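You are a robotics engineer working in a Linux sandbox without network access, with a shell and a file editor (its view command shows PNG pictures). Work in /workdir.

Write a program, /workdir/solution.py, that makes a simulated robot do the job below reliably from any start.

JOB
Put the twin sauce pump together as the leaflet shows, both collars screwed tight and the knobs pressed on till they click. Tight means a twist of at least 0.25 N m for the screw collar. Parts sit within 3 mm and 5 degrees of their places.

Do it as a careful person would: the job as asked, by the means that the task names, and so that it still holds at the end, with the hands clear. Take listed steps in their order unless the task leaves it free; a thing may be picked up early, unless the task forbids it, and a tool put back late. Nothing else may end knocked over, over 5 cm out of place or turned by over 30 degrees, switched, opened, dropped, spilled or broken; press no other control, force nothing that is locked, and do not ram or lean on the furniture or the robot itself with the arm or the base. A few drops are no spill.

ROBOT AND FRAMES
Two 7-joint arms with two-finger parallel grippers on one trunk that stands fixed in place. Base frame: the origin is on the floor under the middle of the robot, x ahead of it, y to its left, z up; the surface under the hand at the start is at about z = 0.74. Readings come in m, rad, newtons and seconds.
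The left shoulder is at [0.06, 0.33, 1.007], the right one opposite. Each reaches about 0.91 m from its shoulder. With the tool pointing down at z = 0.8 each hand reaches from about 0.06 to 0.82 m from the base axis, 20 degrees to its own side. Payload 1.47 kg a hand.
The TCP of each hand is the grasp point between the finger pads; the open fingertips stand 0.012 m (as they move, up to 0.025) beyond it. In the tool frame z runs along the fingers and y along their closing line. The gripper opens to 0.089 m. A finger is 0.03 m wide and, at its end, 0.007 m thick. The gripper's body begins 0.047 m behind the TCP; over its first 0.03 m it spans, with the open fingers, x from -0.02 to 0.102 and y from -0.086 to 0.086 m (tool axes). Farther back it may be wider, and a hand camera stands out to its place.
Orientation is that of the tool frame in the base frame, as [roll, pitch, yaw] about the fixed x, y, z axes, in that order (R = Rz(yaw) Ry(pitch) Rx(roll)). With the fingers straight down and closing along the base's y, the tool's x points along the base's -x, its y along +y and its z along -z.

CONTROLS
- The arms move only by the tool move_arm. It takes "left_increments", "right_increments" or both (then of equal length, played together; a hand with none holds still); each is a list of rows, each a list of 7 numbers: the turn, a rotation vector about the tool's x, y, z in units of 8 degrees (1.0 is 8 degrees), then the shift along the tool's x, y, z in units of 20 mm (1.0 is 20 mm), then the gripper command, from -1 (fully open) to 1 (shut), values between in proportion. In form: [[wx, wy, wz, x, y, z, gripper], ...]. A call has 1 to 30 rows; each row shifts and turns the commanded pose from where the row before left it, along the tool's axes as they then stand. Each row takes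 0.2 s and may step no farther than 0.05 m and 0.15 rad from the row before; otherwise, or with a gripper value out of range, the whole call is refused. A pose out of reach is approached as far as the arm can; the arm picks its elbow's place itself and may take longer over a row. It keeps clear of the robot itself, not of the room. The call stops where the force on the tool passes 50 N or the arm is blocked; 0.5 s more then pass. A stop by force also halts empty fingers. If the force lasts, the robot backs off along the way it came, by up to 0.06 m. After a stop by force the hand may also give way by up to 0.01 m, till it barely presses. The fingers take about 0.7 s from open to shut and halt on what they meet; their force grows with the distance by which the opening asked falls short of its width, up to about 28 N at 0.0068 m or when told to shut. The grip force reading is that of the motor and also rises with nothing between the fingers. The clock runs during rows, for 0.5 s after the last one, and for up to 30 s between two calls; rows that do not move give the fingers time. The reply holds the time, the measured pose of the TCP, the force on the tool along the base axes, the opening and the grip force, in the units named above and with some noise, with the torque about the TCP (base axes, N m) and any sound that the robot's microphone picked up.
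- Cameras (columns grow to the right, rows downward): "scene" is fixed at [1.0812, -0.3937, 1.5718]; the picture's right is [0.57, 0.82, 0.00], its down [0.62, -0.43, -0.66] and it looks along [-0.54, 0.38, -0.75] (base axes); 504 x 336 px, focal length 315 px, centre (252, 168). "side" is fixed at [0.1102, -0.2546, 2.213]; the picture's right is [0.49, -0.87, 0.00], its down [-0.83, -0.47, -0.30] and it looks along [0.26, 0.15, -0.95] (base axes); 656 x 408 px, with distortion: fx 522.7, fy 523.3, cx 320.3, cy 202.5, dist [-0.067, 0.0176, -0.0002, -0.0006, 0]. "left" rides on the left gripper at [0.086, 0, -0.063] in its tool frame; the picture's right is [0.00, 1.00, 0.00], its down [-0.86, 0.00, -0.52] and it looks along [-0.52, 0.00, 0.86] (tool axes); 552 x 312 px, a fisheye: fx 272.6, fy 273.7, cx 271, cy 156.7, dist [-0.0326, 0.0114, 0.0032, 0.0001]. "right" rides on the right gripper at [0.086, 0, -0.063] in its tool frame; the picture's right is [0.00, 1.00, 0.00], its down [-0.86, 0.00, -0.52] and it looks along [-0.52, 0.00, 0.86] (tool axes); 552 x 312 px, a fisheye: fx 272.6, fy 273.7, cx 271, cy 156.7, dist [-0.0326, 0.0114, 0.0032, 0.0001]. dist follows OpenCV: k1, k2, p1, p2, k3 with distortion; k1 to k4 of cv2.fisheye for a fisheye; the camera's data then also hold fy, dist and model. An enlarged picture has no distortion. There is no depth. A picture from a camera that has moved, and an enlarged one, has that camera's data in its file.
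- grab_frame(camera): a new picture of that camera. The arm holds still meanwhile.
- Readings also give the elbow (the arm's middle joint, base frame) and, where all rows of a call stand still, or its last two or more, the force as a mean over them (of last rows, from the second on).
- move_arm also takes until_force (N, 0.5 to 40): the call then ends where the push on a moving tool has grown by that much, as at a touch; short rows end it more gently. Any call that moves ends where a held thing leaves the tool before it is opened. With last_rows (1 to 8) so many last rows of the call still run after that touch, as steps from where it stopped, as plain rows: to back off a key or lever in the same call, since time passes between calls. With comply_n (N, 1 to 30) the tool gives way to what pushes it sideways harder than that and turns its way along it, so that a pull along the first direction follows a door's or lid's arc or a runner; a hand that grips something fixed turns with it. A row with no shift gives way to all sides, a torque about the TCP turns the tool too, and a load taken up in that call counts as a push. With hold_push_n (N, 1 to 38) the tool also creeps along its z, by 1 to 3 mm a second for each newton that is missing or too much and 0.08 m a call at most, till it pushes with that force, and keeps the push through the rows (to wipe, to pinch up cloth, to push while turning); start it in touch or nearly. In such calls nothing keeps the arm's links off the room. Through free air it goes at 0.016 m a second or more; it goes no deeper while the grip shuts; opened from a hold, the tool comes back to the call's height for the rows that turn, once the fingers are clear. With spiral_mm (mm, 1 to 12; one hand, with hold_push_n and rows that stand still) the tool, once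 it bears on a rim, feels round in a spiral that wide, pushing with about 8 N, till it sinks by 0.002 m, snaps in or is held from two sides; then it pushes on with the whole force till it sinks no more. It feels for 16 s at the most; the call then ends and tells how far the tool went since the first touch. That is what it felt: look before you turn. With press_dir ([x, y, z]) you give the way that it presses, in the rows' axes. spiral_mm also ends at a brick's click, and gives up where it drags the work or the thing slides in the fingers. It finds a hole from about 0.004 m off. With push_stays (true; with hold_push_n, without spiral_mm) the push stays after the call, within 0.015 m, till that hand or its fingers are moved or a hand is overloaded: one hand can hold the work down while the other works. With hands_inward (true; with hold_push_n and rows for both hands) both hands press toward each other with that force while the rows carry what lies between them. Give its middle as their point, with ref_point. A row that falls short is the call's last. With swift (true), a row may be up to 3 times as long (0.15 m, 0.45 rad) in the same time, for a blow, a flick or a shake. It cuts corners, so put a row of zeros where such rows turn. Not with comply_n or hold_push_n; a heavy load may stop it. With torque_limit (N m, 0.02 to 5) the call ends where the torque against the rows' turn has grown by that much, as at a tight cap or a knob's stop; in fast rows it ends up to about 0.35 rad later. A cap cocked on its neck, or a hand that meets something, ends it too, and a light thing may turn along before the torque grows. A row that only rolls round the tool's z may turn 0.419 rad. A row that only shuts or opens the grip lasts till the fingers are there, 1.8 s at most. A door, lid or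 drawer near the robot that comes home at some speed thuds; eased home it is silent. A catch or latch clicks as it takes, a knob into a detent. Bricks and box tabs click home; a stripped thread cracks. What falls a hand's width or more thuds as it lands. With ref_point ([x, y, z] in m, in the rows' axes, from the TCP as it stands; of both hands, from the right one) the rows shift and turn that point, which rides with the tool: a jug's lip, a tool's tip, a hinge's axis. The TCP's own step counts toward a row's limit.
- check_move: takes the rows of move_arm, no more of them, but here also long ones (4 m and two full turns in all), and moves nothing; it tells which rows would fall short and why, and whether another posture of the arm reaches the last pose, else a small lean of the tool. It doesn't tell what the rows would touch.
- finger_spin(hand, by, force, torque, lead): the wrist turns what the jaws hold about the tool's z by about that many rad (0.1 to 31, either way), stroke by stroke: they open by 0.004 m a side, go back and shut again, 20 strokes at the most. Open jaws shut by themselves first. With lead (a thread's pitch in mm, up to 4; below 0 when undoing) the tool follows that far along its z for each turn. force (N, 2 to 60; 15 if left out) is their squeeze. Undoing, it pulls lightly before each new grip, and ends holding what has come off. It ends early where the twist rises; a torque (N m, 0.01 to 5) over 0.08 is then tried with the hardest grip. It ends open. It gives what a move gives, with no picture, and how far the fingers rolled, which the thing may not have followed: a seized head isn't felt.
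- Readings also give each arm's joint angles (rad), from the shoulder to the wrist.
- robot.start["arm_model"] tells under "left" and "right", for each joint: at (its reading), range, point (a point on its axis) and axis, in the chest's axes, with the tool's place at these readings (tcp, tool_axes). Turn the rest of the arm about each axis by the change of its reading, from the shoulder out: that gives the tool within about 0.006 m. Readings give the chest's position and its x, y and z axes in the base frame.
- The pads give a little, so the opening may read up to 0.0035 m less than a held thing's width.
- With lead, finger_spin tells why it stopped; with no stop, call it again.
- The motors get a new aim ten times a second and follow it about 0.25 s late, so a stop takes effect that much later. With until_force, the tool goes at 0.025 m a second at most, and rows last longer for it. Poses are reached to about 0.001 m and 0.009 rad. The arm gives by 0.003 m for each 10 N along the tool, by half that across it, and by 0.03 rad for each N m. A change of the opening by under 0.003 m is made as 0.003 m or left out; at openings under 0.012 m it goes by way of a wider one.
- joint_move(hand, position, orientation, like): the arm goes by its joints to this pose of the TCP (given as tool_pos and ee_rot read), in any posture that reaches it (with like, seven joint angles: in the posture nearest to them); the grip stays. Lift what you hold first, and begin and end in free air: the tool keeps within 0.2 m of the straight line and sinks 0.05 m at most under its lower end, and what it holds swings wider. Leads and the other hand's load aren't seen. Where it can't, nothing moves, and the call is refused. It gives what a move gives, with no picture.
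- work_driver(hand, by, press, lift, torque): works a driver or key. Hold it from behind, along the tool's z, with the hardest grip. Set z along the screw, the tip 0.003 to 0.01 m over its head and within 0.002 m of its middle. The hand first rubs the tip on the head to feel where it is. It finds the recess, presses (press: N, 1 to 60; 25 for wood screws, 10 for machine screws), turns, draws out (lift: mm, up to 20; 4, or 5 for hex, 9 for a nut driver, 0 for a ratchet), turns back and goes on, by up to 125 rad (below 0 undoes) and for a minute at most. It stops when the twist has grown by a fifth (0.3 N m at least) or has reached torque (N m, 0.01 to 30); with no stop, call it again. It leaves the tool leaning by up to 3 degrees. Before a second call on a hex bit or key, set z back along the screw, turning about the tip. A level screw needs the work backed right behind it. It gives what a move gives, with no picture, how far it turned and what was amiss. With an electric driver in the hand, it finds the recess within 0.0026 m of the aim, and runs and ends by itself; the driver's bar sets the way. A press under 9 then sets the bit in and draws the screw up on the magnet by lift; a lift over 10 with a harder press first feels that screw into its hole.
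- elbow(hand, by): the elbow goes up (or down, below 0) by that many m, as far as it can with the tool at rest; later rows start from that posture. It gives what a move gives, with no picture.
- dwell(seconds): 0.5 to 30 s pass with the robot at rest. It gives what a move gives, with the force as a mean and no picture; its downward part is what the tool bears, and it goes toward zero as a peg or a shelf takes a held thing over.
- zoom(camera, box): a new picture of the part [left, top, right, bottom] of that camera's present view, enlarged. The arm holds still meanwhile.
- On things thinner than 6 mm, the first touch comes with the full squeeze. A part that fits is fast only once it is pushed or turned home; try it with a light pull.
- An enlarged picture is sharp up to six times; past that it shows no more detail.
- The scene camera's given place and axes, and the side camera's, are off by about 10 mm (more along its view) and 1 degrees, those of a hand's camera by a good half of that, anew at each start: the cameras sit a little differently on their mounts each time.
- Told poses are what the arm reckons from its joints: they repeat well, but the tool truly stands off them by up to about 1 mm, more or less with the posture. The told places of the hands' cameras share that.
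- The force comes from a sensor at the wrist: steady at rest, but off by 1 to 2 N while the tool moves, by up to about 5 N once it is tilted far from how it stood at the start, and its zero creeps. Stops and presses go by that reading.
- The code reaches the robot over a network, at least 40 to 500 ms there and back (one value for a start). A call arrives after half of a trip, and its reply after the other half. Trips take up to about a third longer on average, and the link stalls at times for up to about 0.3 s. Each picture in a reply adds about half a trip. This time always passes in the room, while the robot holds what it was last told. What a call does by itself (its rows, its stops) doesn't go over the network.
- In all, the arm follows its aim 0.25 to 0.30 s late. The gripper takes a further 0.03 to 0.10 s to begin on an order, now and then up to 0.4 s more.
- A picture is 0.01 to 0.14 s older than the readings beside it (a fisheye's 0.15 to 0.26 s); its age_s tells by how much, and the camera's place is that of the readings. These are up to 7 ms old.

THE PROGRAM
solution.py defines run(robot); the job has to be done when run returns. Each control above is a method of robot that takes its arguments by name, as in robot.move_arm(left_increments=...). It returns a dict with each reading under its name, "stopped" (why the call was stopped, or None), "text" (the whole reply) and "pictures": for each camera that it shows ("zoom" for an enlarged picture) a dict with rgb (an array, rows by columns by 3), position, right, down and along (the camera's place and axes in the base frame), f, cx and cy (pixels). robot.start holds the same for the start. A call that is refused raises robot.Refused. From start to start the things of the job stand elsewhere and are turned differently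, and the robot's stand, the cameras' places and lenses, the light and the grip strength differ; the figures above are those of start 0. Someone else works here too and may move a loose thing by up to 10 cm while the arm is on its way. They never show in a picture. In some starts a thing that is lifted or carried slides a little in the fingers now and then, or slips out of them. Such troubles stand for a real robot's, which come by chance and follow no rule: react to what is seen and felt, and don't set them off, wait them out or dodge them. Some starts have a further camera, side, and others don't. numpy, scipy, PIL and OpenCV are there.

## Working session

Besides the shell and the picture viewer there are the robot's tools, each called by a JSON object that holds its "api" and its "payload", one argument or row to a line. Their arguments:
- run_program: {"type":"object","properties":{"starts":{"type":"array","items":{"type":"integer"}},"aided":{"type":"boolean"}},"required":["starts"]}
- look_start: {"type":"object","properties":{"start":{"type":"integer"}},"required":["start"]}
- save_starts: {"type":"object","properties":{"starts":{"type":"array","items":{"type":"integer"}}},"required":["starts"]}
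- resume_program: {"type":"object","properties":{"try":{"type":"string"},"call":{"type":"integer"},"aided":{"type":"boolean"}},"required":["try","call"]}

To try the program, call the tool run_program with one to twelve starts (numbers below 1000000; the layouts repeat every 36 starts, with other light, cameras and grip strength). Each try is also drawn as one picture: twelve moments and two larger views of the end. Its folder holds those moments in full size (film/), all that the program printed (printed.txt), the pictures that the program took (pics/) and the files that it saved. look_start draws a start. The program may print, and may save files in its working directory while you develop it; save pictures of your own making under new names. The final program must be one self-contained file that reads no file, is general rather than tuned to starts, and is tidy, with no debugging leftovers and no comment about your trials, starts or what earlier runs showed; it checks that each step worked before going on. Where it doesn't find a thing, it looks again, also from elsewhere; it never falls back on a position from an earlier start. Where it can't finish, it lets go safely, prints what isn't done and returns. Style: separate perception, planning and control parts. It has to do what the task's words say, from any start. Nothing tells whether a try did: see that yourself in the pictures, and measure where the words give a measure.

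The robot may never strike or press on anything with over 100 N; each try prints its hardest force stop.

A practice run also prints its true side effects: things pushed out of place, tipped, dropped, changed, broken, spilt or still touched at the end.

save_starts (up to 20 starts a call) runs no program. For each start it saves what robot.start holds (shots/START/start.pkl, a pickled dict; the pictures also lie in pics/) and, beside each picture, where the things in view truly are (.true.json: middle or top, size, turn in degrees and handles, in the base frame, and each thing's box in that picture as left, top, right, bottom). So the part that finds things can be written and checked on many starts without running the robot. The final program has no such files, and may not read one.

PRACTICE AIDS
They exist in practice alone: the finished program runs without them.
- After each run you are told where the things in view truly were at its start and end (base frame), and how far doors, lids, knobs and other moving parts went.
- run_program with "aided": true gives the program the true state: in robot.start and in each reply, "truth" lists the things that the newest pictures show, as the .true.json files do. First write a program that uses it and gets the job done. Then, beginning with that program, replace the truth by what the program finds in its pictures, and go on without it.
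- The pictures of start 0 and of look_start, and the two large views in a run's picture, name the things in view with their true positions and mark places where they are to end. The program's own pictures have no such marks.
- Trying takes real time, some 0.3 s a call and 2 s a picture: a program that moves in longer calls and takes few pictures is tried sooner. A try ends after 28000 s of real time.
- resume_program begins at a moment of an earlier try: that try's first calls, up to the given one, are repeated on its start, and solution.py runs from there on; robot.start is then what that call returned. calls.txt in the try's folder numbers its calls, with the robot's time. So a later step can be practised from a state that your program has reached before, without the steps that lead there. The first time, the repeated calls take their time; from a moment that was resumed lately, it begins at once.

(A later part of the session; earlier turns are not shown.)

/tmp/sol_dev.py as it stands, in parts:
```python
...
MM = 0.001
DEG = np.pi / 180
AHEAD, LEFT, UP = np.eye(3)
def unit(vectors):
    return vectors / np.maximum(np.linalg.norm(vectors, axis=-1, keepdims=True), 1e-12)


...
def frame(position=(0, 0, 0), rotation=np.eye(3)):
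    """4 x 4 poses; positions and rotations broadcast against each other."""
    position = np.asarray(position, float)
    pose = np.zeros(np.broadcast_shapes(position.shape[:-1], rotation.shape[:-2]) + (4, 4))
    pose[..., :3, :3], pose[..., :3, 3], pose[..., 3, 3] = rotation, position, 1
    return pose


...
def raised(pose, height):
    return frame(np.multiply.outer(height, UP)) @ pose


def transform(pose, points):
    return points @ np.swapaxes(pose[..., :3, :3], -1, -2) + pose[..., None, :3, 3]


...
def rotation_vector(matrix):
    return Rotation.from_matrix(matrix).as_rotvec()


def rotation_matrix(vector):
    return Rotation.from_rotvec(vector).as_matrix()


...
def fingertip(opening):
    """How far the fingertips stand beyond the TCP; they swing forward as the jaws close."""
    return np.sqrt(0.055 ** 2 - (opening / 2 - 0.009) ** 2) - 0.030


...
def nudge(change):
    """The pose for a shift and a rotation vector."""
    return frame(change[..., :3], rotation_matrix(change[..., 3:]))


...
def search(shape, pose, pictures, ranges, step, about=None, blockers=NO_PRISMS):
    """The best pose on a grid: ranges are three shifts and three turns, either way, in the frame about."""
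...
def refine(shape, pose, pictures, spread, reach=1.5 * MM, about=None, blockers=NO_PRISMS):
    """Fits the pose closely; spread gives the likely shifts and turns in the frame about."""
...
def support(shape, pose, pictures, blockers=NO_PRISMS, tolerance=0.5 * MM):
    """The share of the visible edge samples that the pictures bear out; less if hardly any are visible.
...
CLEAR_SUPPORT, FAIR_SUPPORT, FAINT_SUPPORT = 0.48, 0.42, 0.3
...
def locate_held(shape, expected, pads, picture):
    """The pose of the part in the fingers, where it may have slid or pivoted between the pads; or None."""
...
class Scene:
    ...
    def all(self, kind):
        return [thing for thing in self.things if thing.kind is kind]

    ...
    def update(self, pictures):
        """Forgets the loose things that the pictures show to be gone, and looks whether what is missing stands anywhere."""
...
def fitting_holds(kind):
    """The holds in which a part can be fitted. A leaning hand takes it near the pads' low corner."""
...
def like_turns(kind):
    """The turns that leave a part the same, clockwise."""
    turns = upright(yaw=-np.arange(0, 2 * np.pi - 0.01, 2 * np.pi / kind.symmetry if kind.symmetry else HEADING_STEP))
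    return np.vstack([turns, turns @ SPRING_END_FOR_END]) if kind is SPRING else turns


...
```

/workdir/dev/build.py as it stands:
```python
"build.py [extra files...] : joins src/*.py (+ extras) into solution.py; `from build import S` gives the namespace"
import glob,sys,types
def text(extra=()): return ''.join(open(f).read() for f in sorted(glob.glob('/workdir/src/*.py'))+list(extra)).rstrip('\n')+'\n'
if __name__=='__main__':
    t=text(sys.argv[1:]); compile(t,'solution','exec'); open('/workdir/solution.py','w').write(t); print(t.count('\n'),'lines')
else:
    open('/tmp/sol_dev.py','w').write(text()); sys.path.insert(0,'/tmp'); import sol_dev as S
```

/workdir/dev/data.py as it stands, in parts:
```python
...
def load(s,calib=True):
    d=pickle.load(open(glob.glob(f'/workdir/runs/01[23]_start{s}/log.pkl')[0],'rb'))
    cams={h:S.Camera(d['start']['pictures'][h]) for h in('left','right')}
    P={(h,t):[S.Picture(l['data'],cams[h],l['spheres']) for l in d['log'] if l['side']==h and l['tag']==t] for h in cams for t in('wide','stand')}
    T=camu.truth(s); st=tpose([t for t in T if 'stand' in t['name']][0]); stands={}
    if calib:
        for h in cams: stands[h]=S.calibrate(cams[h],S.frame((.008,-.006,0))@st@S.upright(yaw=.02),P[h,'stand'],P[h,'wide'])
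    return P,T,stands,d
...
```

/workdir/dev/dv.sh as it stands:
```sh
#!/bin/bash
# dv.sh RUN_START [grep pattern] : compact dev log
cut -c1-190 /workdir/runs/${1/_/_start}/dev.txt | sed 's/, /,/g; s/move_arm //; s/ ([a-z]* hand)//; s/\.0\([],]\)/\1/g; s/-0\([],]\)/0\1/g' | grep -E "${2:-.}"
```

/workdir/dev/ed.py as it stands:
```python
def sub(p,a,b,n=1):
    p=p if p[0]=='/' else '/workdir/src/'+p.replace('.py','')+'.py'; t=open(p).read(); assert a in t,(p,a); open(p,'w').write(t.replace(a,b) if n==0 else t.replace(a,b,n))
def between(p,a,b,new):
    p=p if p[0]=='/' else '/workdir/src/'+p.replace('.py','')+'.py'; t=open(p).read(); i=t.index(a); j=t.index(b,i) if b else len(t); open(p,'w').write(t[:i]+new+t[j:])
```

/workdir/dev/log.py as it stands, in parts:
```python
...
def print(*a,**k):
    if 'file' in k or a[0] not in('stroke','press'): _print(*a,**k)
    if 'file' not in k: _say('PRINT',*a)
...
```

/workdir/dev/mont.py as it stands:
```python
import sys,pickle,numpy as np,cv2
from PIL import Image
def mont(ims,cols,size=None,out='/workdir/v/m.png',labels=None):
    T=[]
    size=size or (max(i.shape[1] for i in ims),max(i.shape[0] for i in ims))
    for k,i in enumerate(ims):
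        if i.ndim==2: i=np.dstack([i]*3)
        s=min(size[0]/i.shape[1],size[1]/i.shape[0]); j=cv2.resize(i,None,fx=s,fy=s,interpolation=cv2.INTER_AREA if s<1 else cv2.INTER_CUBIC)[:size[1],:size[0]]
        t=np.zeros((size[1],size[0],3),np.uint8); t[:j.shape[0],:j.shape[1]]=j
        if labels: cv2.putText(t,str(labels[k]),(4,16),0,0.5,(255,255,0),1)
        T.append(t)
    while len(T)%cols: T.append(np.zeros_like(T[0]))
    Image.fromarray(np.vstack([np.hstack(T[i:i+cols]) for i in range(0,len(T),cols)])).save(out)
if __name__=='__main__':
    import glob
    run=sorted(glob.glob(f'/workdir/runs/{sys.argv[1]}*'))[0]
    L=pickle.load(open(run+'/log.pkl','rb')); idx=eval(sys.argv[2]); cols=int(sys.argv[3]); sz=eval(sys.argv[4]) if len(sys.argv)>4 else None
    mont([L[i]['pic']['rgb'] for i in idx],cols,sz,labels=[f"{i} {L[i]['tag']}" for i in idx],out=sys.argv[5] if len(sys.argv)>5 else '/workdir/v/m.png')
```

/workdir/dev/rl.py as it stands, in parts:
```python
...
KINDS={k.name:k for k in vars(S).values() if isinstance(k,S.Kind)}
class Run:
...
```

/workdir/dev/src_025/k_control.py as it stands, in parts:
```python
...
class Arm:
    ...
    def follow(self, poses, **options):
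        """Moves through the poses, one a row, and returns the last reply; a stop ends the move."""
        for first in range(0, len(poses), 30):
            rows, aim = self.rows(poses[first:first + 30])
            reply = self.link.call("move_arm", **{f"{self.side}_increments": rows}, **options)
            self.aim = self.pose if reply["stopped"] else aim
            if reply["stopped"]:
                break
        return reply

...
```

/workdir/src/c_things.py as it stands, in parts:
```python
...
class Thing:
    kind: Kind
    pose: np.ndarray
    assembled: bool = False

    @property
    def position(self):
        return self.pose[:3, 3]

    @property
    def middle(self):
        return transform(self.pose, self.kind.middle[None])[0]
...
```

```bash
cd /workdir/dev; for r in 0 3 10 11 12 15 18 20; do echo "== $r: $(./dv.sh 025_$r 'PLAN|touch|insert' | awk '/PLAN/{printf " | %s ", $3; n=0} /touch/{n++} /insert/{printf "%d%s,", n, ($3=="True"?"":"F"); n=0}')"; done
```

```text
== 0:  | drip 1, | red 9F,1, | brown 1, | lid 1, | lid 1, | barrel 0, | barrel 0, | ball 0, | ball 0, | spring 1, | spring 0, | plunger 0, | plunger 0, | collar 3, | collar 1, | knob 0, | knob 0,
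== 3:  | drip  | drip  | drip 1, | red 1, | brown 1, | lid  | lid 1, | lid 1, | barrel 0, | barrel 0, | ball 0, | ball 0, | spring 0, | spring 9F,0, | plunger 0, | plunger 0, | collar 1, | collar 1, | knob 0, | knob 0,
== 10:  | drip 1, | red 1, | brown 1, | lid 1, | lid 1, | barrel 0, | barrel 0, | ball 0, | ball 0, | spring 9F,9F,9F, | spring 2, | spring 3, | plunger 0, | plunger 7F,9F,9F, | plunger 8F,9F,9F, | plunger 9F,9F,9F, | plunger 9F,9F,9F, | plunger 8F,9F,9F, | plunger  | plunger  | plunger  | plunger 
== 11:  | drip 1, | red 1, | brown 0, | lid 1, | lid 1, | barrel 0, | barrel 0, | ball 0, | ball 0, | spring 0, | spring 0, | plunger 0, | plunger 0, | collar 1, | collar 1, | knob 0, | knob 0,
== 12:  | drip 0, | red 1, | brown 1, | lid 1, | lid 0, | barrel 0, | barrel 0, | ball 0, | ball 0, | spring 0, | spring 0, | plunger 0, | plunger 0, | collar 8, | collar  | collar  | collar  | collar  | collar  | collar  | collar  | collar  | collar 
== 15:  | drip 1, | red 1, | brown  | brown 1, | lid 1, | lid 1, | barrel 0, | barrel 9F,9F,9F, | barrel 0, | ball 0, | ball 1, | spring 0, | spring 0, | plunger 0, | plunger 9F,0, | collar 1, | collar 1, | knob 0, | knob 0,
== 18:  | drip 1, | red 1, | brown 1, | lid 1, | lid 1, | barrel 0, | barrel 0, | ball 0, | ball 0, | spring  | spring 0, | spring 0, | plunger 0, | plunger 0, | collar 1, | collar 1, | knob 0, | knob 0,
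== 20:  | drip 0, | red 1, | brown 0, | lid 1, | lid 1, | barrel 0, | barrel 0, | ball 0, | ball 0, | spring 9F,9F,9F, | spring 1, | spring 1, | plunger 0, | plunger 0, | collar 1, | collar 1, | knob 0, | knob 1,
```

```bash
cd /workdir/dev; export OMP_NUM_THREADS=1 OPENBLAS_NUM_THREADS=1; cat hs.py; cat sh.py; python3 hs.py . 025_0 025_3 025_10 025_11 025_12 025_15 025_18 025_20 2>&1 | cut -c1-220 | tail -40
```

```text
"held-fit errors against truth (pads axes), prior vs fit"
from rl import *
import sys,re
NAMES={'lid':'spout lid','barrel':'pump barrel','ball':'valve ball','collar':'screw collar','knob':'push knob'}
H={'drip tray':9,'red tub':47.3,'brown tub':47.3,'barrel':54,'ball':8,'spring':18,'plunger':37.5,'collar':8.2,'knob':9}
def cases(pat,runs):
    for d in sorted(sum((glob.glob(f'/workdir/runs/{r}_start*/log.pkl') for r in runs),[])):
        R=Run(d.split('/')[-2]); last=-99
        for f in R.fits:
            if f['fit']=='held' and f['kind'] in H and re.search(pat,f['kind']) and not f['round']:
                first=f['n']-last>0 and not any(R.calls[m]['args'].get('until_force') for m in range(f['n']-3,f['n']) if m in R.calls)
                c=lambda p:S.transform(p,np.array([[0,0,H[f['kind']]/1000]]))[0]
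                T=[np.array(t['centre']) for t in R.calls[f['n']]['reply'].get('truth') or [] if t['name']==NAMES.get(f['kind'],f['kind'])]
                T=[t for t in T if np.linalg.norm(t-c(f['prior']))<.03]
                if T and first: yield d.split('/')[-2][1:].replace('start',''),R,f,T[0],c
if __name__=='__main__':
    E={}
    for nm,R,f,t,c in cases(sys.argv[1],sys.argv[2:]):
        A=f['pads'][:3,:3].copy(); x=S.unit(A[:,0]*(1,1,0)); B=np.array([x,np.cross(S.UP,x),S.UP])
        E.setdefault(f['kind'],[]).append((nm,f['n'],B@(c(f['prior'])-t)*1000,B@(c(f['pose'])-t)*1000,np.degrees(S.rotation_vector(f['pose'][:3,:3]@f['prior'][:3,:3].T))@B[1]))
    for k,L in E.items():
        a,b=np.array([l[2] for l in L]),np.array([l[3] for l in L])
        print(k,len(L),'prior',np.median(a,0).round(1),a.std(0).round(1),'fit',np.median(b,0).round(1),b.std(0).round(1))
        if len(E)==1:
            for l in L: print(l[0],l[1],l[2].round(1),l[3].round(1),l[4].round(1))
from rl import *
import sys
ims=[];L=[]
for a in sys.argv[3:]:
    name,ns=a.split(':'); R=Run(name if 'start' in name else name.replace('_','_start'))
    for n in eval('['+ns+']'):
        F=[f for f in R.fits if f['n']==n]
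        if F: ims.append(draw(R.fitpic(F[0]),[(KINDS[f['kind']].edges,f['pose']) for f in F],1,F[-1].get('blockers',S.NO_PRISMS))); L.append(f"{name} {n} {F[0]['fit']} {F[0]['kind']}")
        else: ims.append(draw(R.pic(n),[])); L.append(f'{name} {n}')
mont(ims,int(sys.argv[1]),(int(sys.argv[2]),)*2,labels=L)
```

```bash
cd /workdir/dev; export OMP_NUM_THREADS=1 OPENBLAS_NUM_THREADS=1; python3 hs.py . 025 022 024 2>&1 | cut -c1-220 | tail -40; for r in 0 3 10 11 12 15 18 20; do ./dv.sh 025_$r "held" | grep -v STOP | awk -v r=$r '{print r, $0}' | python3 -c "
import sys,re
for l in sys.stdin:
    m=re.search(r'd(\[.*?\]) r(\[.*?\])',l)
    if m:
        d,r=eval(m[1]),eval(m[2])
        if max(map(abs,d))>1.8 or max(map(abs,r))>3: print(l.strip())"; done
```

```text
Traceback (most recent call last):
  File "/workdir/dev/hs.py", line 18, in <module>
    for nm,R,f,t,c in cases(sys.argv[1],sys.argv[2:]):
                      ~~~~~^^^^^^^^^^^^^^^^^^^^^^^^^^
  File "/workdir/dev/hs.py", line 10, in cases
    if f['fit']=='held' and f['kind'] in H and re.search(pat,f['kind']) and not f['round']:
                                                                                ~^^^^^^^^^
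KeyError: 'round'
0 [132] held red tub d[-0.4,0.1,6.3] r[-0.1,-0.2,0] sup 0.84
0 [303] held spring d[-1.9,0,1.5] r[0.3,-1.6,0] sup 0.81
0 [351] held plunger d[-0.6,-0.6,5] r[0.3,0.2,0] sup 0.80
3 [415] held spring d[-12.1,0.1,3.9] r[-0.2,-9.4,-0.1] sup 0.77
3 [436] held spring d[11.1,-0.3,-2.8] r[0.6,9.4,0.2] sup 0.81
10 [280] held spring d[1.1,0.3,-3] r[0.3,-12.5,0] sup 0.90
10 [582] held plunger d[1.1,0.1,-2.3] r[0.2,-0.4,0.1] sup 0.78
10 [813] held plunger d[1.5,0,-1.9] r[0,0.1,0] sup 0.75
10 [879] held plunger d[-2.2,0,1] r[0.1,-0.3,0] sup 0.66
11 [155] held lid d[0.1,0.2,2] r[0,2.2,-0.2] sup 0.81
11 [458] held knob d[-1.1,0,3.4] r[-0.1,-1.4,0] sup 0.91
11 [487] held knob d[-2,0.2,3.5] r[0.2,-0.5,0] sup 0.82
12 [308] held spring d[2.1,-0.3,-0.9] r[0,0,0] sup 0.62
15 [113] held red tub d[-3.1,0.1,1.2] r[0,-1.4,-0.2] sup 0.81
15 [250] held barrel d[-14.5,0.3,-8.2] r[-0.1,-9.1,-0.1] sup 0.79
15 [415] held ball d[0.6,0.2,-2.3] r[0,-0.4,0] sup 1.00
15 [504] held plunger d[5.3,0.3,-6.9] r[0.1,-1.2,0.1] sup 0.91
15 [525] held plunger d[-4.9,-0.6,6.3] r[0,0,0] sup 0.92
18 [282] held spring d[2.5,0.5,-3.4] r[0,-2.6,0] sup 0.61
18 [289] held spring d[-2.2,0,2.3] r[0.1,-2.6,0] sup 0.78
20 [285] held spring d[-12.6,0.4,4.1] r[0.4,-11.7,0.1] sup 0.74
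20 [350] held spring d[-4.6,0.6,4.3] r[-0.7,-7.6,-0.3] sup 0.76
20 [418] held spring d[-2.7,0.4,1.4] r[-0.8,-1.9,-0.2] sup 0.80
```

```bash
cd /workdir/dev; export OMP_NUM_THREADS=1 OPENBLAS_NUM_THREADS=1; cat > sl.py <<'E'
"true slides in the fingers"
import pickle,glob,sys,numpy as np
from scipy.spatial.transform import Rotation as Ro
for d in sorted(sum((glob.glob(f'/workdir/runs/{r}_start*/log.pkl') for r in sys.argv[1:]),[])):
    L=pickle.load(open(d,'rb'))['log']; ref={}; rd={}; out=[]; cnt=0
    for l in L:
        if 'call' not in l: continue
        rd.update(l['reply'])
        if not l['reply'].get('truth'): continue
        for s in('left','right'):
            if s+'_tool_pos' not in rd: continue
            p=np.array(rd[s+'_tool_pos']); R=Ro.from_euler('xyz',rd[s+'_ee_rot']).as_matrix()
            if rd[s+'_finger_force']<8 or rd[s+'_opening']<.001: ref.pop(s,None); continue
            T=[t for t in rd['truth'] if 'stand' not in t['name']]
            if s not in ref:
                T=[t for t in T if np.linalg.norm((np.array(t['centre'])-p)[:2])<.06]
                if T and l['call']=='move_arm': t=min(T,key=lambda t:np.linalg.norm(np.array(t['centre'])-p)); ref[s]=[t['name'],R.T@(np.array(t['centre'])-p),False]; cnt+=1
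                continue
            C=[R.T@(np.array(t['centre'])-p) for t in T if t['name']==ref[s][0]]
            if not C: continue
            c=min(C,key=lambda c:np.linalg.norm(c-ref[s][1])); dd=c-ref[s][1]
            ref[s][2]|='force' in (l['reply'].get('stopped') or '')
            if .0022<np.linalg.norm(dd)<.03 and not ref[s][2]:
                x=R[:,0]*(1,1,0); x/=np.linalg.norm(x); w=R@dd*1000
                out.append(f"{l['n']}{l['call'][0]} {ref[s][0].split()[-1]} x{w@x:.0f} y{w@np.cross((0,0,1),x):.0f} up{w[2]:.0f} lean{np.degrees(np.arccos(-R[2,2])):.0f}"); ref[s][1]=c
    print(d.split('/')[-2],cnt,' | '.join(out[:14]))
E
python3 sl.py 020 022 024 025
```

```text
020_start0 1 
020_start14 29 156m lid x2 y-1 up-0 lean1 | 219m barrel x-0 y2 up-0 lean20 | 382m plunger x-1 y3 up2 lean1 | 386m plunger x-1 y2 up2 lean1 | 390m plunger x-1 y3 up2 lean0 | 395m plunger x3 y3 up1 lean1 | 427m plunger x-2 y0 up1 lean19 | 431m plunger x-3 y0 up2 lean19 | 435m plunger x-2 y-0 up2 lean19 | 439m plunger x-2 y0 up2 lean19 | 443m plunger x-2 y-0 up2 lean19 | 447m plunger x-2 y1 up1 lean19
020_start22 11 88j tray x2 y-1 up0 lean0 | 198m barrel x0 y2 up-0 lean20 | 235j ball x-0 y2 up1 lean20
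020_start3 12 110d tub x2 y1 up0 lean0 | 130j tub x2 y-0 up-5 lean10 | 240m barrel x-2 y-1 up-0 lean10 | 262m ball x-1 y2 up-0 lean0 | 280j ball x-2 y1 up0 lean0
020_start6 2 
020_start9 14 130m tub x-1 y-1 up-8 lean20 | 261j ball x-1 y-0 up3 lean10
022_start13 14 101j tray x3 y1 up1 lean0 | 122j tub x1 y2 up0 lean10 | 184j lid x-3 y2 up-1 lean10 | 201j barrel x-1 y3 up-0 lean13
022_start14 15 
022_start16 16 
022_start17 15 
022_start19 15 171j lid x1 y-2 up1 lean0 | 192j barrel x-0 y-2 up-0 lean20
022_start2 15 
022_start4 11 84m tray x0 y0 up-4 lean30
022_start5 14 
022_start7 14 
022_start8 14 105m tub x1 y0 up-5 lean0
024_start2 34 546m plunger x-2 y1 up2 lean9 | 550m plunger x-2 y1 up2 lean9 | 554m plunger x-1 y2 up2 lean9 | 559m plunger x-1 y1 up2 lean9 | 635m plunger x2 y0 up1 lean9
024_start4 1 
024_start5 8 
024_start7 33 593m plunger x2 y0 up2 lean1 | 597m plunger x2 y-1 up1 lean1 | 601m plunger x1 y-2 up1 lean1 | 606m plunger x2 y0 up-1 lean1 | 633m plunger x-1 y0 up2 lean0 | 637m plunger x-1 y-0 up2 lean0
025_start0 27 113m tub x-0 y-0 up-6 lean0 | 348m plunger x0 y0 up-5 lean0 | 406m plunger x0 y3 up2 lean0 | 450m plunger x2 y-1 up2 lean1 | 454m plunger x1 y-0 up2 lean1 | 458m plunger x2 y-0 up2 lean1 | 463m plunger x2 y-0 up2 lean1
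025_start10 18 
025_start11 28 153j lid x1 y-0 up-3 lean0 | 381m plunger x-1 y-1 up2 lean1 | 390m plunger x-1 y-2 up1 lean1 | 433m plunger x1 y-1 up2 lean19 | 485j knob x-0 y-0 up-3 lean20
025_start12 20 396m plunger x1 y-2 up1 lean1 | 400m plunger x1 y-2 up2 lean1 | 404m plunger x3 y-2 up2 lean1 | 409m plunger x3 y-1 up2 lean1
025_start15 31 109m tub x-1 y1 up-2 lean30 | 559m plunger x1 y-1 up2 lean10 | 568m plunger x0 y-2 up1 lean10 | 607m plunger x1 y2 up2 lean29 | 611m plunger x1 y1 up2 lean29 | 616m plunger x2 y0 up1 lean29 | 620m plunger x3 y-1 up-2 lean29 | 681m knob x-1 y0 up2 lean20
025_start18 28 476m plunger x-2 y-0 up2 lean9 | 480m plunger x-2 y0 up2 lean9 | 485m plunger x-2 y0 up2 lean9
025_start20 28 503m plunger x-0 y-0 up2 lean1 | 552m plunger x-1 y2 up1 lean1
025_start3 29 345j ball x-1 y2 up0 lean0 | 368j ball x-3 y-0 up-0 lean0 | 515m plunger x1 y-0 up2 lean1 | 519m plunger x2 y-1 up1 lean1 | 564m plunger x-1 y-2 up2 lean1 | 569m plunger x-0 y-1 up2 lean1
025_start6 0 
025_start9 5 114m tub x-0 y-0 up-3 lean30
```

```bash
cd /workdir/dev; export OMP_NUM_THREADS=1 OPENBLAS_NUM_THREADS=1; python3 - <<'E'
from ed import *
between('g_scene','def locate_held(','def locate_seated','''def locate_held(shape, expected, pads, picture, undisturbed):
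    """The pose of the part in the fingers, or None. Left alone it can only sink; else it may have slid or pivoted anyhow."""
    level = frame(pads[:3, 3], np.c_[np.cross(unit(pads[:3, 1] * (1, 1, 0)), UP), unit(pads[:3, 1] * (1, 1, 0)), UP])
    sunk = search(shape, raised(expected, -6 * MM), [picture], (0, 0, 6 * MM, 0, 0, 0), 0.5 * MM, about=level)
    anyhow = search(shape, expected, [picture], (8 * MM, 0, 12 * MM, 0, 12 * DEG, 0), 1 * MM, about=pads)
    tight = (0.15 * MM, 0.5 * MM, 1 * MM, 0.3 * DEG, 0.3 * DEG, 0.4 * DEG), 1.5 * MM, level
    loose = (1 * MM, 0.5 * MM, 1 * MM, 0.4 * DEG, 2 * DEG, 0.4 * DEG), 1.5 * MM, pads
    fits = [refine(shape, pose, [picture], *(tight if undisturbed else loose)) for pose in (expected, sunk)]
    fits.append(refine(shape, anyhow, [picture], *loose))
    ratings = np.array([support(shape, pose, [picture]) for pose in fits])
    best = np.argmax(ratings - (0, 0.06, 0.4 if undisturbed else 0.2))
    return fits[best] if ratings[best] > FAIR_SUPPORT else None


''')
E
cat > hs.py <<'E'
"held-fit errors against truth (level axes): nominal prior, measured prior, logged fit, new fit"
from rl import *
import sys,re
from multiprocessing import Pool
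NAMES={'lid':'spout lid','barrel':'pump barrel','ball':'valve ball','collar':'screw collar','knob':'push knob'}
H={'drip tray':9,'red tub':47.3,'brown tub':47.3,'barrel':54,'ball':8,'spring':18,'plunger':37.5,'collar':8.2,'knob':9,'lid':16.4}
def pose_of(r,s): return S.frame(r[s+'_tool_pos'],S.Rotation.from_euler('xyz',r[s+'_ee_rot']).as_matrix())
def job(d):
    R=Run(d.split('/')[-2]); out=[]; conf=None
    for f in R.fits:
        if f['fit']=='confirm' and not f['assembled']: conf=f
        if f['fit']=='held' and conf and re.search(sys.argv[1],f['kind']):
            c0,conf=conf,None
            if f.get('round') or c0.get('round') or f['n']-c0['n']>14: continue
            side=R.calls[f['n']]['args']['camera']; k=KINDS[f['kind']]
            g=[m for m in range(c0['n'],f['n']) if R.calls[m]['call']=='move_arm' and side+'_increments' in R.calls[m]['args'] and R.calls[m]['args'][side+'_increments'][0][6]==1]
            if not g: continue
            c=lambda p:S.transform(p,np.array([[0,-.033*(k is S.LID),H[f['kind']]/1000]]))[0]
            T=[np.array(t['centre']) for t in R.calls[f['n']]['reply'].get('truth') or [] if t['name']==NAMES.get(f['kind'],f['kind'])]
            T=[t for t in T if np.linalg.norm(t-c(f['prior']))<.03]
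            hand=f['pads']@S.frame((0,0,-(S.fingertip(S.fitting_holds(k)[0].width)-.006))); at=pose_of(R.calls[g[0]]['reply'],side)
            nominal=np.linalg.inv(hand)@f['prior']; parts=c0['pose']@S.like_turns(k) if k.symmetry else None
            seen=np.linalg.inv(at)@c0['pose']; 
            if k.symmetry: seen=min(np.linalg.inv(at)@parts,key=lambda p:np.abs(p-nominal).sum())
            else: seen=S.frame(seen[:3,3],S.rotation_matrix(np.cross(nominal[:3,2],seen[:3,2]))@nominal[:3,:3])
            off=seen@np.linalg.inv(nominal); ch=np.r_[off[:3,3],S.rotation_vector(off[:3,:3])]*(1,0,1,0,1,0); prior=hand@S.nudge(ch)@nominal
            if np.abs(ch).max()>.03: continue
            pic=R.pic(f['n']); new=S.locate_held(k.standing,prior,f['pads'],pic,True)
            x=S.unit(f['pads'][:3,0]*(1,1,0)); B=np.array([x,np.cross(S.UP,x),S.UP]); t=T[0] if T else np.full(3,np.nan)
            out.append((f['kind'],d.split('/')[-2][1:].replace('start',''),f['n'],np.array([B@(c(p)-t)*1000 for p in(f['prior'],prior,f['pose'],prior if new is None else new)]),B@(c(prior if new is None else new)-c(prior))*1000,0 if new is None else S.support(k.standing,new,[pic])))
    return out
if __name__=='__main__':
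    with Pool(2) as pool: O=sum(pool.map(job,sorted(sum((glob.glob(f'/workdir/runs/{r}_start*/log.pkl') for r in sys.argv[2:]),[])),1),[])
    np.set_printoptions(suppress=True)
    for k in KINDS:
        L=[o for o in O if o[0]==k and np.isfinite(o[3]).all()]
        if not L: continue
        E=np.array([o[3] for o in L]); f=lambda a:' '.join(f'{m:.1f}±{s:.1f}' for m,s in zip(np.median(a,0),a.std(0)))
        print(k[:5],len(L),'x',f(E[:,:,0]),'| y',f(E[:,[0,3],1]),'| z',f(E[:,[1,2,3],2]),'sup %.2f min %.2f'%(np.mean([o[5] for o in L]),min(o[5] for o in L)))
    for o in O:
        if np.abs(o[3][3]).max()>2.2 or np.abs(o[4]).max()>2 or o[5]<.5: print('  ',*o[:3],'err',o[3][3].round(1),'moved',o[4].round(1),'%.2f'%o[5])
E
time python3 hs.py . 022 024 025
```

```text
multiprocessing.pool.RemoteTraceback: 
"""
Traceback (most recent call last):
  File "/workdir/dev/hs.py", line 21, in job
    hand=f['pads']@S.frame((0,0,-(S.fingertip(S.fitting_holds(k)[0].width)-.006))); at=pose_of(R.calls[g[0]]['reply'],side)
         ~^^^^^^^^
KeyError: 'pads'
"""

The above exception was the direct cause of the following exception:

Traceback (most recent call last):
  File "/workdir/dev/hs.py", line 33, in <module>
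    with Pool(2) as pool: O=sum(pool.map(job,sorted(sum((glob.glob(f'/workdir/runs/{r}_start*/log.pkl') for r in sys.argv[2:]),[])),1),[])
                                ~~~~~~~~^^^^^^^^^^^^^^^^^^^^^^^^^^^^^^^^^^^^^^^^^^^^^^^^^^^^^^^^^^^^^^^^^^^^^^^^^^^^^^^^^^^^^^^^^^^^^^
KeyError: 'pads'

real	0m18.510s
user	0m31.354s
sys	0m2.415s
```

```bash
cd /workdir/dev; export OMP_NUM_THREADS=1 OPENBLAS_NUM_THREADS=1; sed -i "s/if f.get('round') or c0/if 'pads' not in f or f.get('round') or c0/" hs.py; time python3 hs.py . 024 025
```

```text
drip  11 x 0.1±0.8 0.1±0.6 0.0±0.5 0.1±0.6 | y 0.2±0.3 0.1±0.5 | z 0.6±0.6 0.5±0.5 0.4±0.6 sup 0.72 min 0.00
red t 12 x -0.5±0.6 -0.6±0.6 -0.3±0.4 -0.4±0.4 | y 0.3±0.4 0.2±0.5 | z 0.5±0.7 0.4±0.5 0.4±0.5 sup 0.79 min 0.56
brown 12 x -0.3±0.5 -0.3±0.5 -0.3±0.4 -0.4±0.4 | y 0.1±0.3 0.1±0.4 | z -0.2±0.6 -0.0±0.8 -0.3±0.8 sup 0.71 min 0.48
lid 23 x -0.5±0.5 -0.4±0.5 -0.4±0.6 -0.4±0.5 | y -0.1±0.5 -0.0±0.6 | z 0.6±0.9 0.7±0.5 0.7±0.9 sup 0.68 min 0.45
barre 21 x 0.3±0.7 0.1±0.6 0.3±1.8 0.3±0.5 | y 0.3±0.4 -0.0±0.5 | z 0.6±0.6 0.8±0.6 0.7±0.6 sup 0.90 min 0.66
ball 20 x -0.1±0.8 0.0±0.8 0.7±0.6 0.1±0.6 | y 0.1±0.4 -0.0±0.5 | z -0.2±0.8 1.0±0.5 0.6±0.8 sup 0.98 min 0.86
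sprin 23 x -0.0±1.0 -0.1±0.9 -0.6±2.8 -0.0±0.9 | y -0.1±0.4 -0.1±0.4 | z -0.1±0.9 -0.5±2.5 -0.4±0.9 sup 0.71 min 0.50
plung 22 x 0.1±0.7 0.1±0.6 0.3±0.6 0.0±0.6 | y -0.2±0.3 -0.3±0.5 | z 0.4±1.1 0.6±2.4 0.7±0.8 sup 0.76 min 0.65
colla 7 x -0.2±0.6 -0.0±0.6 0.8±0.4 0.0±0.5 | y -0.1±0.3 -0.1±0.3 | z 0.1±0.5 0.8±0.3 0.2±0.4 sup 0.79 min 0.68
knob 8 x 0.5±0.5 0.3±0.6 -0.6±0.4 0.2±0.5 | y 0.3±0.3 0.0±0.4 | z -0.2±1.5 -0.8±0.6 -0.4±0.6 sup 0.81 min 0.68
   lid 24_7 299 err [-0.4 -0.2  0.1] moved [ 0.1 -0.1 -0.1] 0.45
   lid 25_0 195 err [ 0.2 -0.4 -0.3] moved [ 0.   0.1 -0.7] 0.49
   plunger 25_0 351 err [1.1 0.7 0.3] moved [-0.   0.5 -4.3] 0.80
   brown tub 25_10 132 err [-0.4  0.  -2.2] moved [-0.3  0.2 -2.6] 0.65
   ball 25_10 258 err [ 0.1 -0.5  2.5] moved [-0.1 -0.5  0.9] 1.00
   spring 25_10 388 err [-2.6 -0.  -0.4] moved [ 0.  -0.5  0.7] 0.77
   drip tray 25_11 91 err [ 0.9  0.2 -0.3] moved [ 0.1 -0.1  0. ] 0.43
   lid 25_11 155 err [-0.8  0.1  3.9] moved [-0.1 -0.4 -0.3] 0.60
   spring 25_11 283 err [-0.8  0.2 -3.1] moved [-0.1  0.4 -0.5] 0.50
   knob 25_11 458 err [nan nan nan] moved [-0.   0.  -2.1] 0.76
   knob 25_11 487 err [ 0.8 -0.   1.1] moved [-0.4 -0.3 -2.6] 0.82
   drip tray 25_15 91 err [ 0.4 -0.4 -0.3] moved [0. 0. 0.] 0.00
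   red tub 25_15 113 err [0.7 0.2 0.2] moved [-0.3 -0.3 -2.4] 0.78
   brown tub 25_15 166 err [-0.1 -0.  -0.9] moved [-0.1 -0.2 -2. ] 0.74
   ball 25_15 415 err [ 0.7 -0.4  0.9] moved [-0.2 -0.2  2.1] 1.00
   brown tub 25_18 133 err [ 0.1  0.1 -0.5] moved [-0.4 -0.3  0.1] 0.48
   lid 25_3 263 err [-1.   1.1  2.7] moved [-0.1 -0.2  0.1] 0.56
real	0m17.193s
user	0m29.253s
sys	0m2.001s
```

```bash
cd /workdir/dev; export OMP_NUM_THREADS=1 OPENBLAS_NUM_THREADS=1; python3 - <<'E'
from ed import *
sub('g_scene','0.3 * DEG, 0.3 * DEG, 0.4 * DEG), 1.5','0.4 * DEG, 1.5 * DEG, 0.4 * DEG), 1.5')
E
python3 hs.py . 024 025; python3 sh.py 3 520 025_15:91 025_11:155 025_3:263
```

```text
drip  11 x 0.1±0.8 0.1±0.6 0.0±0.5 0.1±0.6 | y 0.2±0.3 0.1±0.5 | z 0.6±0.6 0.5±0.5 0.5±0.6 sup 0.76 min 0.43
red t 12 x -0.5±0.6 -0.6±0.6 -0.3±0.4 -0.4±0.4 | y 0.3±0.4 0.1±0.4 | z 0.5±0.7 0.4±0.5 0.4±0.4 sup 0.79 min 0.64
brown 12 x -0.3±0.5 -0.3±0.5 -0.3±0.4 -0.5±0.4 | y 0.1±0.3 -0.0±0.4 | z -0.2±0.6 -0.0±0.8 -0.3±0.8 sup 0.74 min 0.56
lid 23 x -0.5±0.5 -0.4±0.5 -0.4±0.6 -0.4±0.4 | y -0.1±0.5 -0.1±0.6 | z 0.6±0.9 0.7±0.5 0.5±1.1 sup 0.70 min 0.47
barre 21 x 0.3±0.7 0.1±0.6 0.3±1.8 0.2±0.5 | y 0.3±0.4 -0.0±0.5 | z 0.6±0.6 0.8±0.6 0.7±0.6 sup 0.89 min 0.66
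ball 20 x -0.1±0.8 0.0±0.8 0.7±0.6 0.1±0.6 | y 0.1±0.4 -0.0±0.5 | z -0.2±0.8 1.0±0.5 0.6±0.7 sup 0.98 min 0.86
sprin 23 x -0.0±1.0 -0.1±0.9 -0.6±2.8 -0.1±0.9 | y -0.1±0.4 -0.2±0.4 | z -0.1±0.9 -0.5±2.5 -0.3±1.0 sup 0.75 min 0.65
plung 22 x 0.1±0.7 0.1±0.6 0.3±0.6 0.0±0.6 | y -0.2±0.3 -0.3±0.5 | z 0.4±1.1 0.6±2.4 0.7±0.8 sup 0.76 min 0.64
colla 7 x -0.2±0.6 -0.0±0.6 0.8±0.4 0.1±0.5 | y -0.1±0.3 -0.1±0.3 | z 0.1±0.5 0.8±0.3 0.2±0.5 sup 0.78 min 0.68
knob 8 x 0.5±0.5 0.3±0.6 -0.6±0.4 0.2±0.5 | y 0.3±0.3 0.0±0.4 | z -0.2±1.5 -0.8±0.6 -0.4±0.7 sup 0.81 min 0.68
   lid 24_7 299 err [-0.5 -0.3 -0.7] moved [ 0.  -0.2 -0.9] 0.47
   plunger 25_0 351 err [1.1 0.7 0.3] moved [-0.   0.5 -4.3] 0.80
   brown tub 25_10 132 err [-0.5 -0.1 -2.3] moved [-0.4  0.  -2.7] 0.70
   ball 25_10 258 err [ 0.1 -0.5  2.5] moved [-0.1 -0.5  0.9] 1.00
   spring 25_10 388 err [-2.6 -0.  -0.3] moved [ 0.  -0.5  0.8] 0.82
   drip tray 25_11 91 err [ 0.8  0.2 -0.2] moved [ 0.1 -0.1  0. ] 0.43
   lid 25_11 155 err [-0.7  0.1  5.3] moved [-0.  -0.3  1.2] 0.61
   spring 25_11 283 err [-1.2 -0.3 -3.2] moved [-0.5 -0.2 -0.6] 0.73
   knob 25_11 458 err [nan nan nan] moved [-0.1  0.  -2.2] 0.80
   knob 25_11 487 err [ 0.9 -0.   1.3] moved [-0.2 -0.3 -2.4] 0.82
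   drip tray 25_15 91 err [ 0.4 -0.2  0.5] moved [0.  0.1 0.8] 0.48
   red tub 25_15 113 err [ 0.   0.5 -0.1] moved [-1.   0.  -2.8] 0.81
   ball 25_15 415 err [ 0.6 -0.4  0.8] moved [-0.2 -0.2  2. ] 1.00
```

View /workdir/v/m.png

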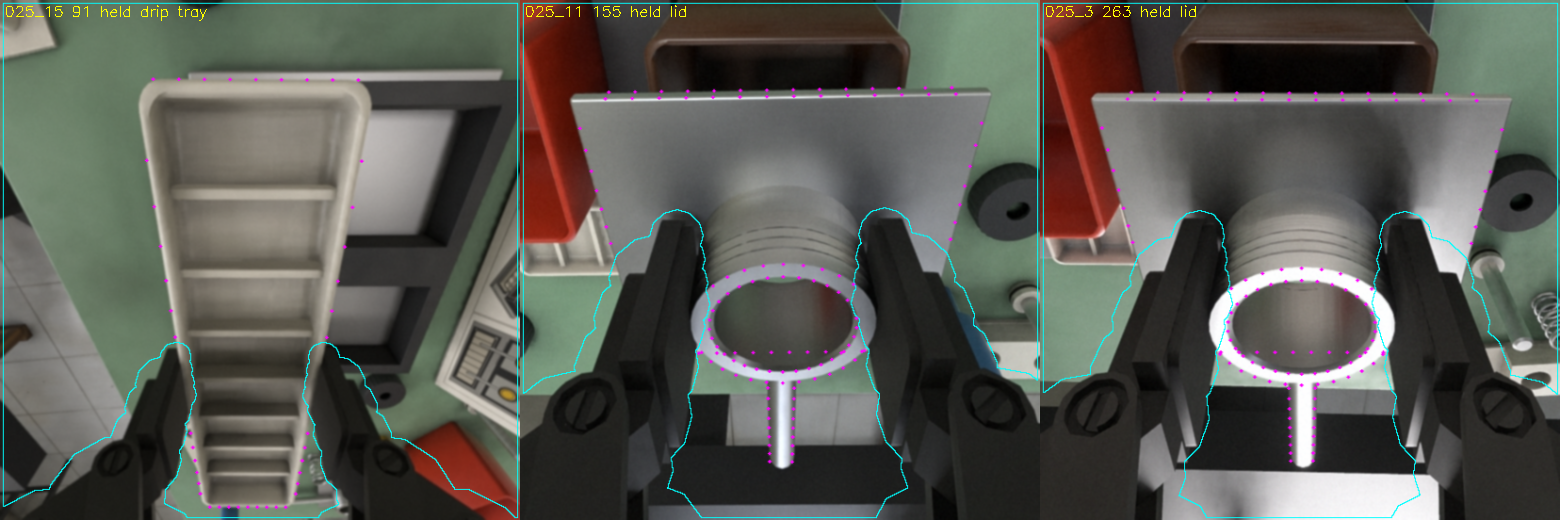

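```bash
cd /workdir/dev; export OMP_NUM_THREADS=1 OPENBLAS_NUM_THREADS=1; python3 - <<'E'
from ed import *
between('g_scene','def locate_held(','def locate_seated','''def locate_held(shape, expected, pads, picture, steady):
    """The pose of the part in the fingers, and its support. A steady part can only have sunk; others slide and pivot anyhow."""
    closing = unit(pads[:3, 1] * (1, 1, 0))
    level = frame(pads[:3, 3], np.c_[np.cross(closing, UP), closing, UP])
    sunk = search(shape, raised(expected, -6 * MM), [picture], (0, 0, 6 * MM, 0, 0, 0), 0.5 * MM, about=level)
    anyhow = search(shape, expected, [picture], (8 * MM, 0, 12 * MM, 0, 12 * DEG, 0), 1 * MM, about=pads)
    tight = (0.15 * MM, 0.5 * MM, 1 * MM, 0.4 * DEG, 0.7 * DEG, 0.4 * DEG)
    loose = (1.5 * MM, 0.5 * MM, 1.5 * MM, 0.4 * DEG, 2 * DEG, 0.4 * DEG)
    fits = [refine(shape, pose, [picture], tight if steady else loose, about=level if steady else pads) for pose in (expected, sunk)]
    fits.append(refine(shape, anyhow, [picture], loose, about=pads))
    ratings = np.array([support(shape, pose, [picture]) for pose in fits])
    best = np.argmax(ratings - (0, 0.06, 0.4 if steady else 0.12))
    return fits[best], ratings[best]


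''')
sub('/workdir/dev/hs.py',"f['pads'],pic,True)","f['pads'],pic,not k.symmetry)[0]")
E
python3 hs.py . 024 025
```

```text
drip  11 x 0.1±0.8 0.1±0.6 0.0±0.5 0.0±0.5 | y 0.2±0.3 0.1±0.5 | z 0.6±0.6 0.5±0.5 0.5±0.4 sup 0.84 min 0.67
red t 12 x -0.5±0.6 -0.6±0.6 -0.3±0.4 -0.3±0.4 | y 0.3±0.4 0.2±0.4 | z 0.5±0.7 0.4±0.5 0.5±0.5 sup 0.83 min 0.70
brown 12 x -0.3±0.5 -0.3±0.5 -0.3±0.4 -0.2±0.4 | y 0.1±0.3 -0.1±0.4 | z -0.2±0.6 -0.0±0.8 -0.0±0.7 sup 0.81 min 0.60
lid 23 x -0.5±0.5 -0.4±0.5 -0.4±0.6 -0.4±0.6 | y -0.1±0.5 0.0±0.6 | z 0.6±0.9 0.7±0.5 0.8±0.5 sup 0.72 min 0.56
barre 21 x 0.3±0.7 0.1±0.6 0.3±1.8 0.2±0.5 | y 0.3±0.4 -0.0±0.5 | z 0.6±0.6 0.8±0.6 0.7±0.6 sup 0.89 min 0.66
ball 20 x -0.1±0.8 0.0±0.8 0.7±0.6 0.1±0.6 | y 0.1±0.4 -0.0±0.5 | z -0.2±0.8 1.0±0.5 0.6±0.8 sup 0.98 min 0.86
sprin 23 x -0.0±1.0 -0.1±0.9 -0.6±2.8 -0.1±0.9 | y -0.1±0.4 -0.2±0.4 | z -0.1±0.9 -0.5±2.5 -0.3±1.0 sup 0.74 min 0.66
plung 22 x 0.1±0.7 0.1±0.6 0.3±0.6 0.0±0.6 | y -0.2±0.3 -0.3±0.5 | z 0.4±1.1 0.6±2.4 0.7±0.8 sup 0.76 min 0.65
colla 7 x -0.2±0.6 -0.0±0.6 0.8±0.4 0.0±0.5 | y -0.1±0.3 -0.1±0.3 | z 0.1±0.5 0.8±0.3 0.2±0.5 sup 0.77 min 0.68
knob 8 x 0.5±0.5 0.3±0.6 -0.6±0.4 0.2±0.5 | y 0.3±0.3 0.0±0.4 | z -0.2±1.5 -0.8±0.6 -0.4±0.7 sup 0.81 min 0.68
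   plunger 25_0 351 err [1.1 0.7 0.3] moved [-0.   0.5 -4.3] 0.80
   ball 25_10 258 err [ 0.1 -0.5  2.5] moved [-0.1 -0.5  0.9] 1.00
   spring 25_10 388 err [-2.6 -0.  -0.3] moved [ 0.  -0.5  0.7] 0.81
   lid 25_11 155 err [-1.2  0.1  1. ] moved [-0.5 -0.3 -3.1] 0.81
   spring 25_11 283 err [-1.2 -0.3 -3.3] moved [-0.5 -0.2 -0.6] 0.77
   knob 25_11 458 err [nan nan nan] moved [-0.1  0.  -2.2] 0.80
   knob 25_11 487 err [ 0.9 -0.   1.2] moved [-0.3 -0.3 -2.5] 0.82
   red tub 25_15 113 err [-0.1  0.5 -0.1] moved [-1.1  0.  -2.8] 0.81
   brown tub 25_15 166 err [-0.1 -0.  -1. ] moved [-0.1 -0.3 -2.1] 0.82
   ball 25_15 415 err [ 0.7 -0.4  0.9] moved [-0.2 -0.2  2.1] 1.00
```

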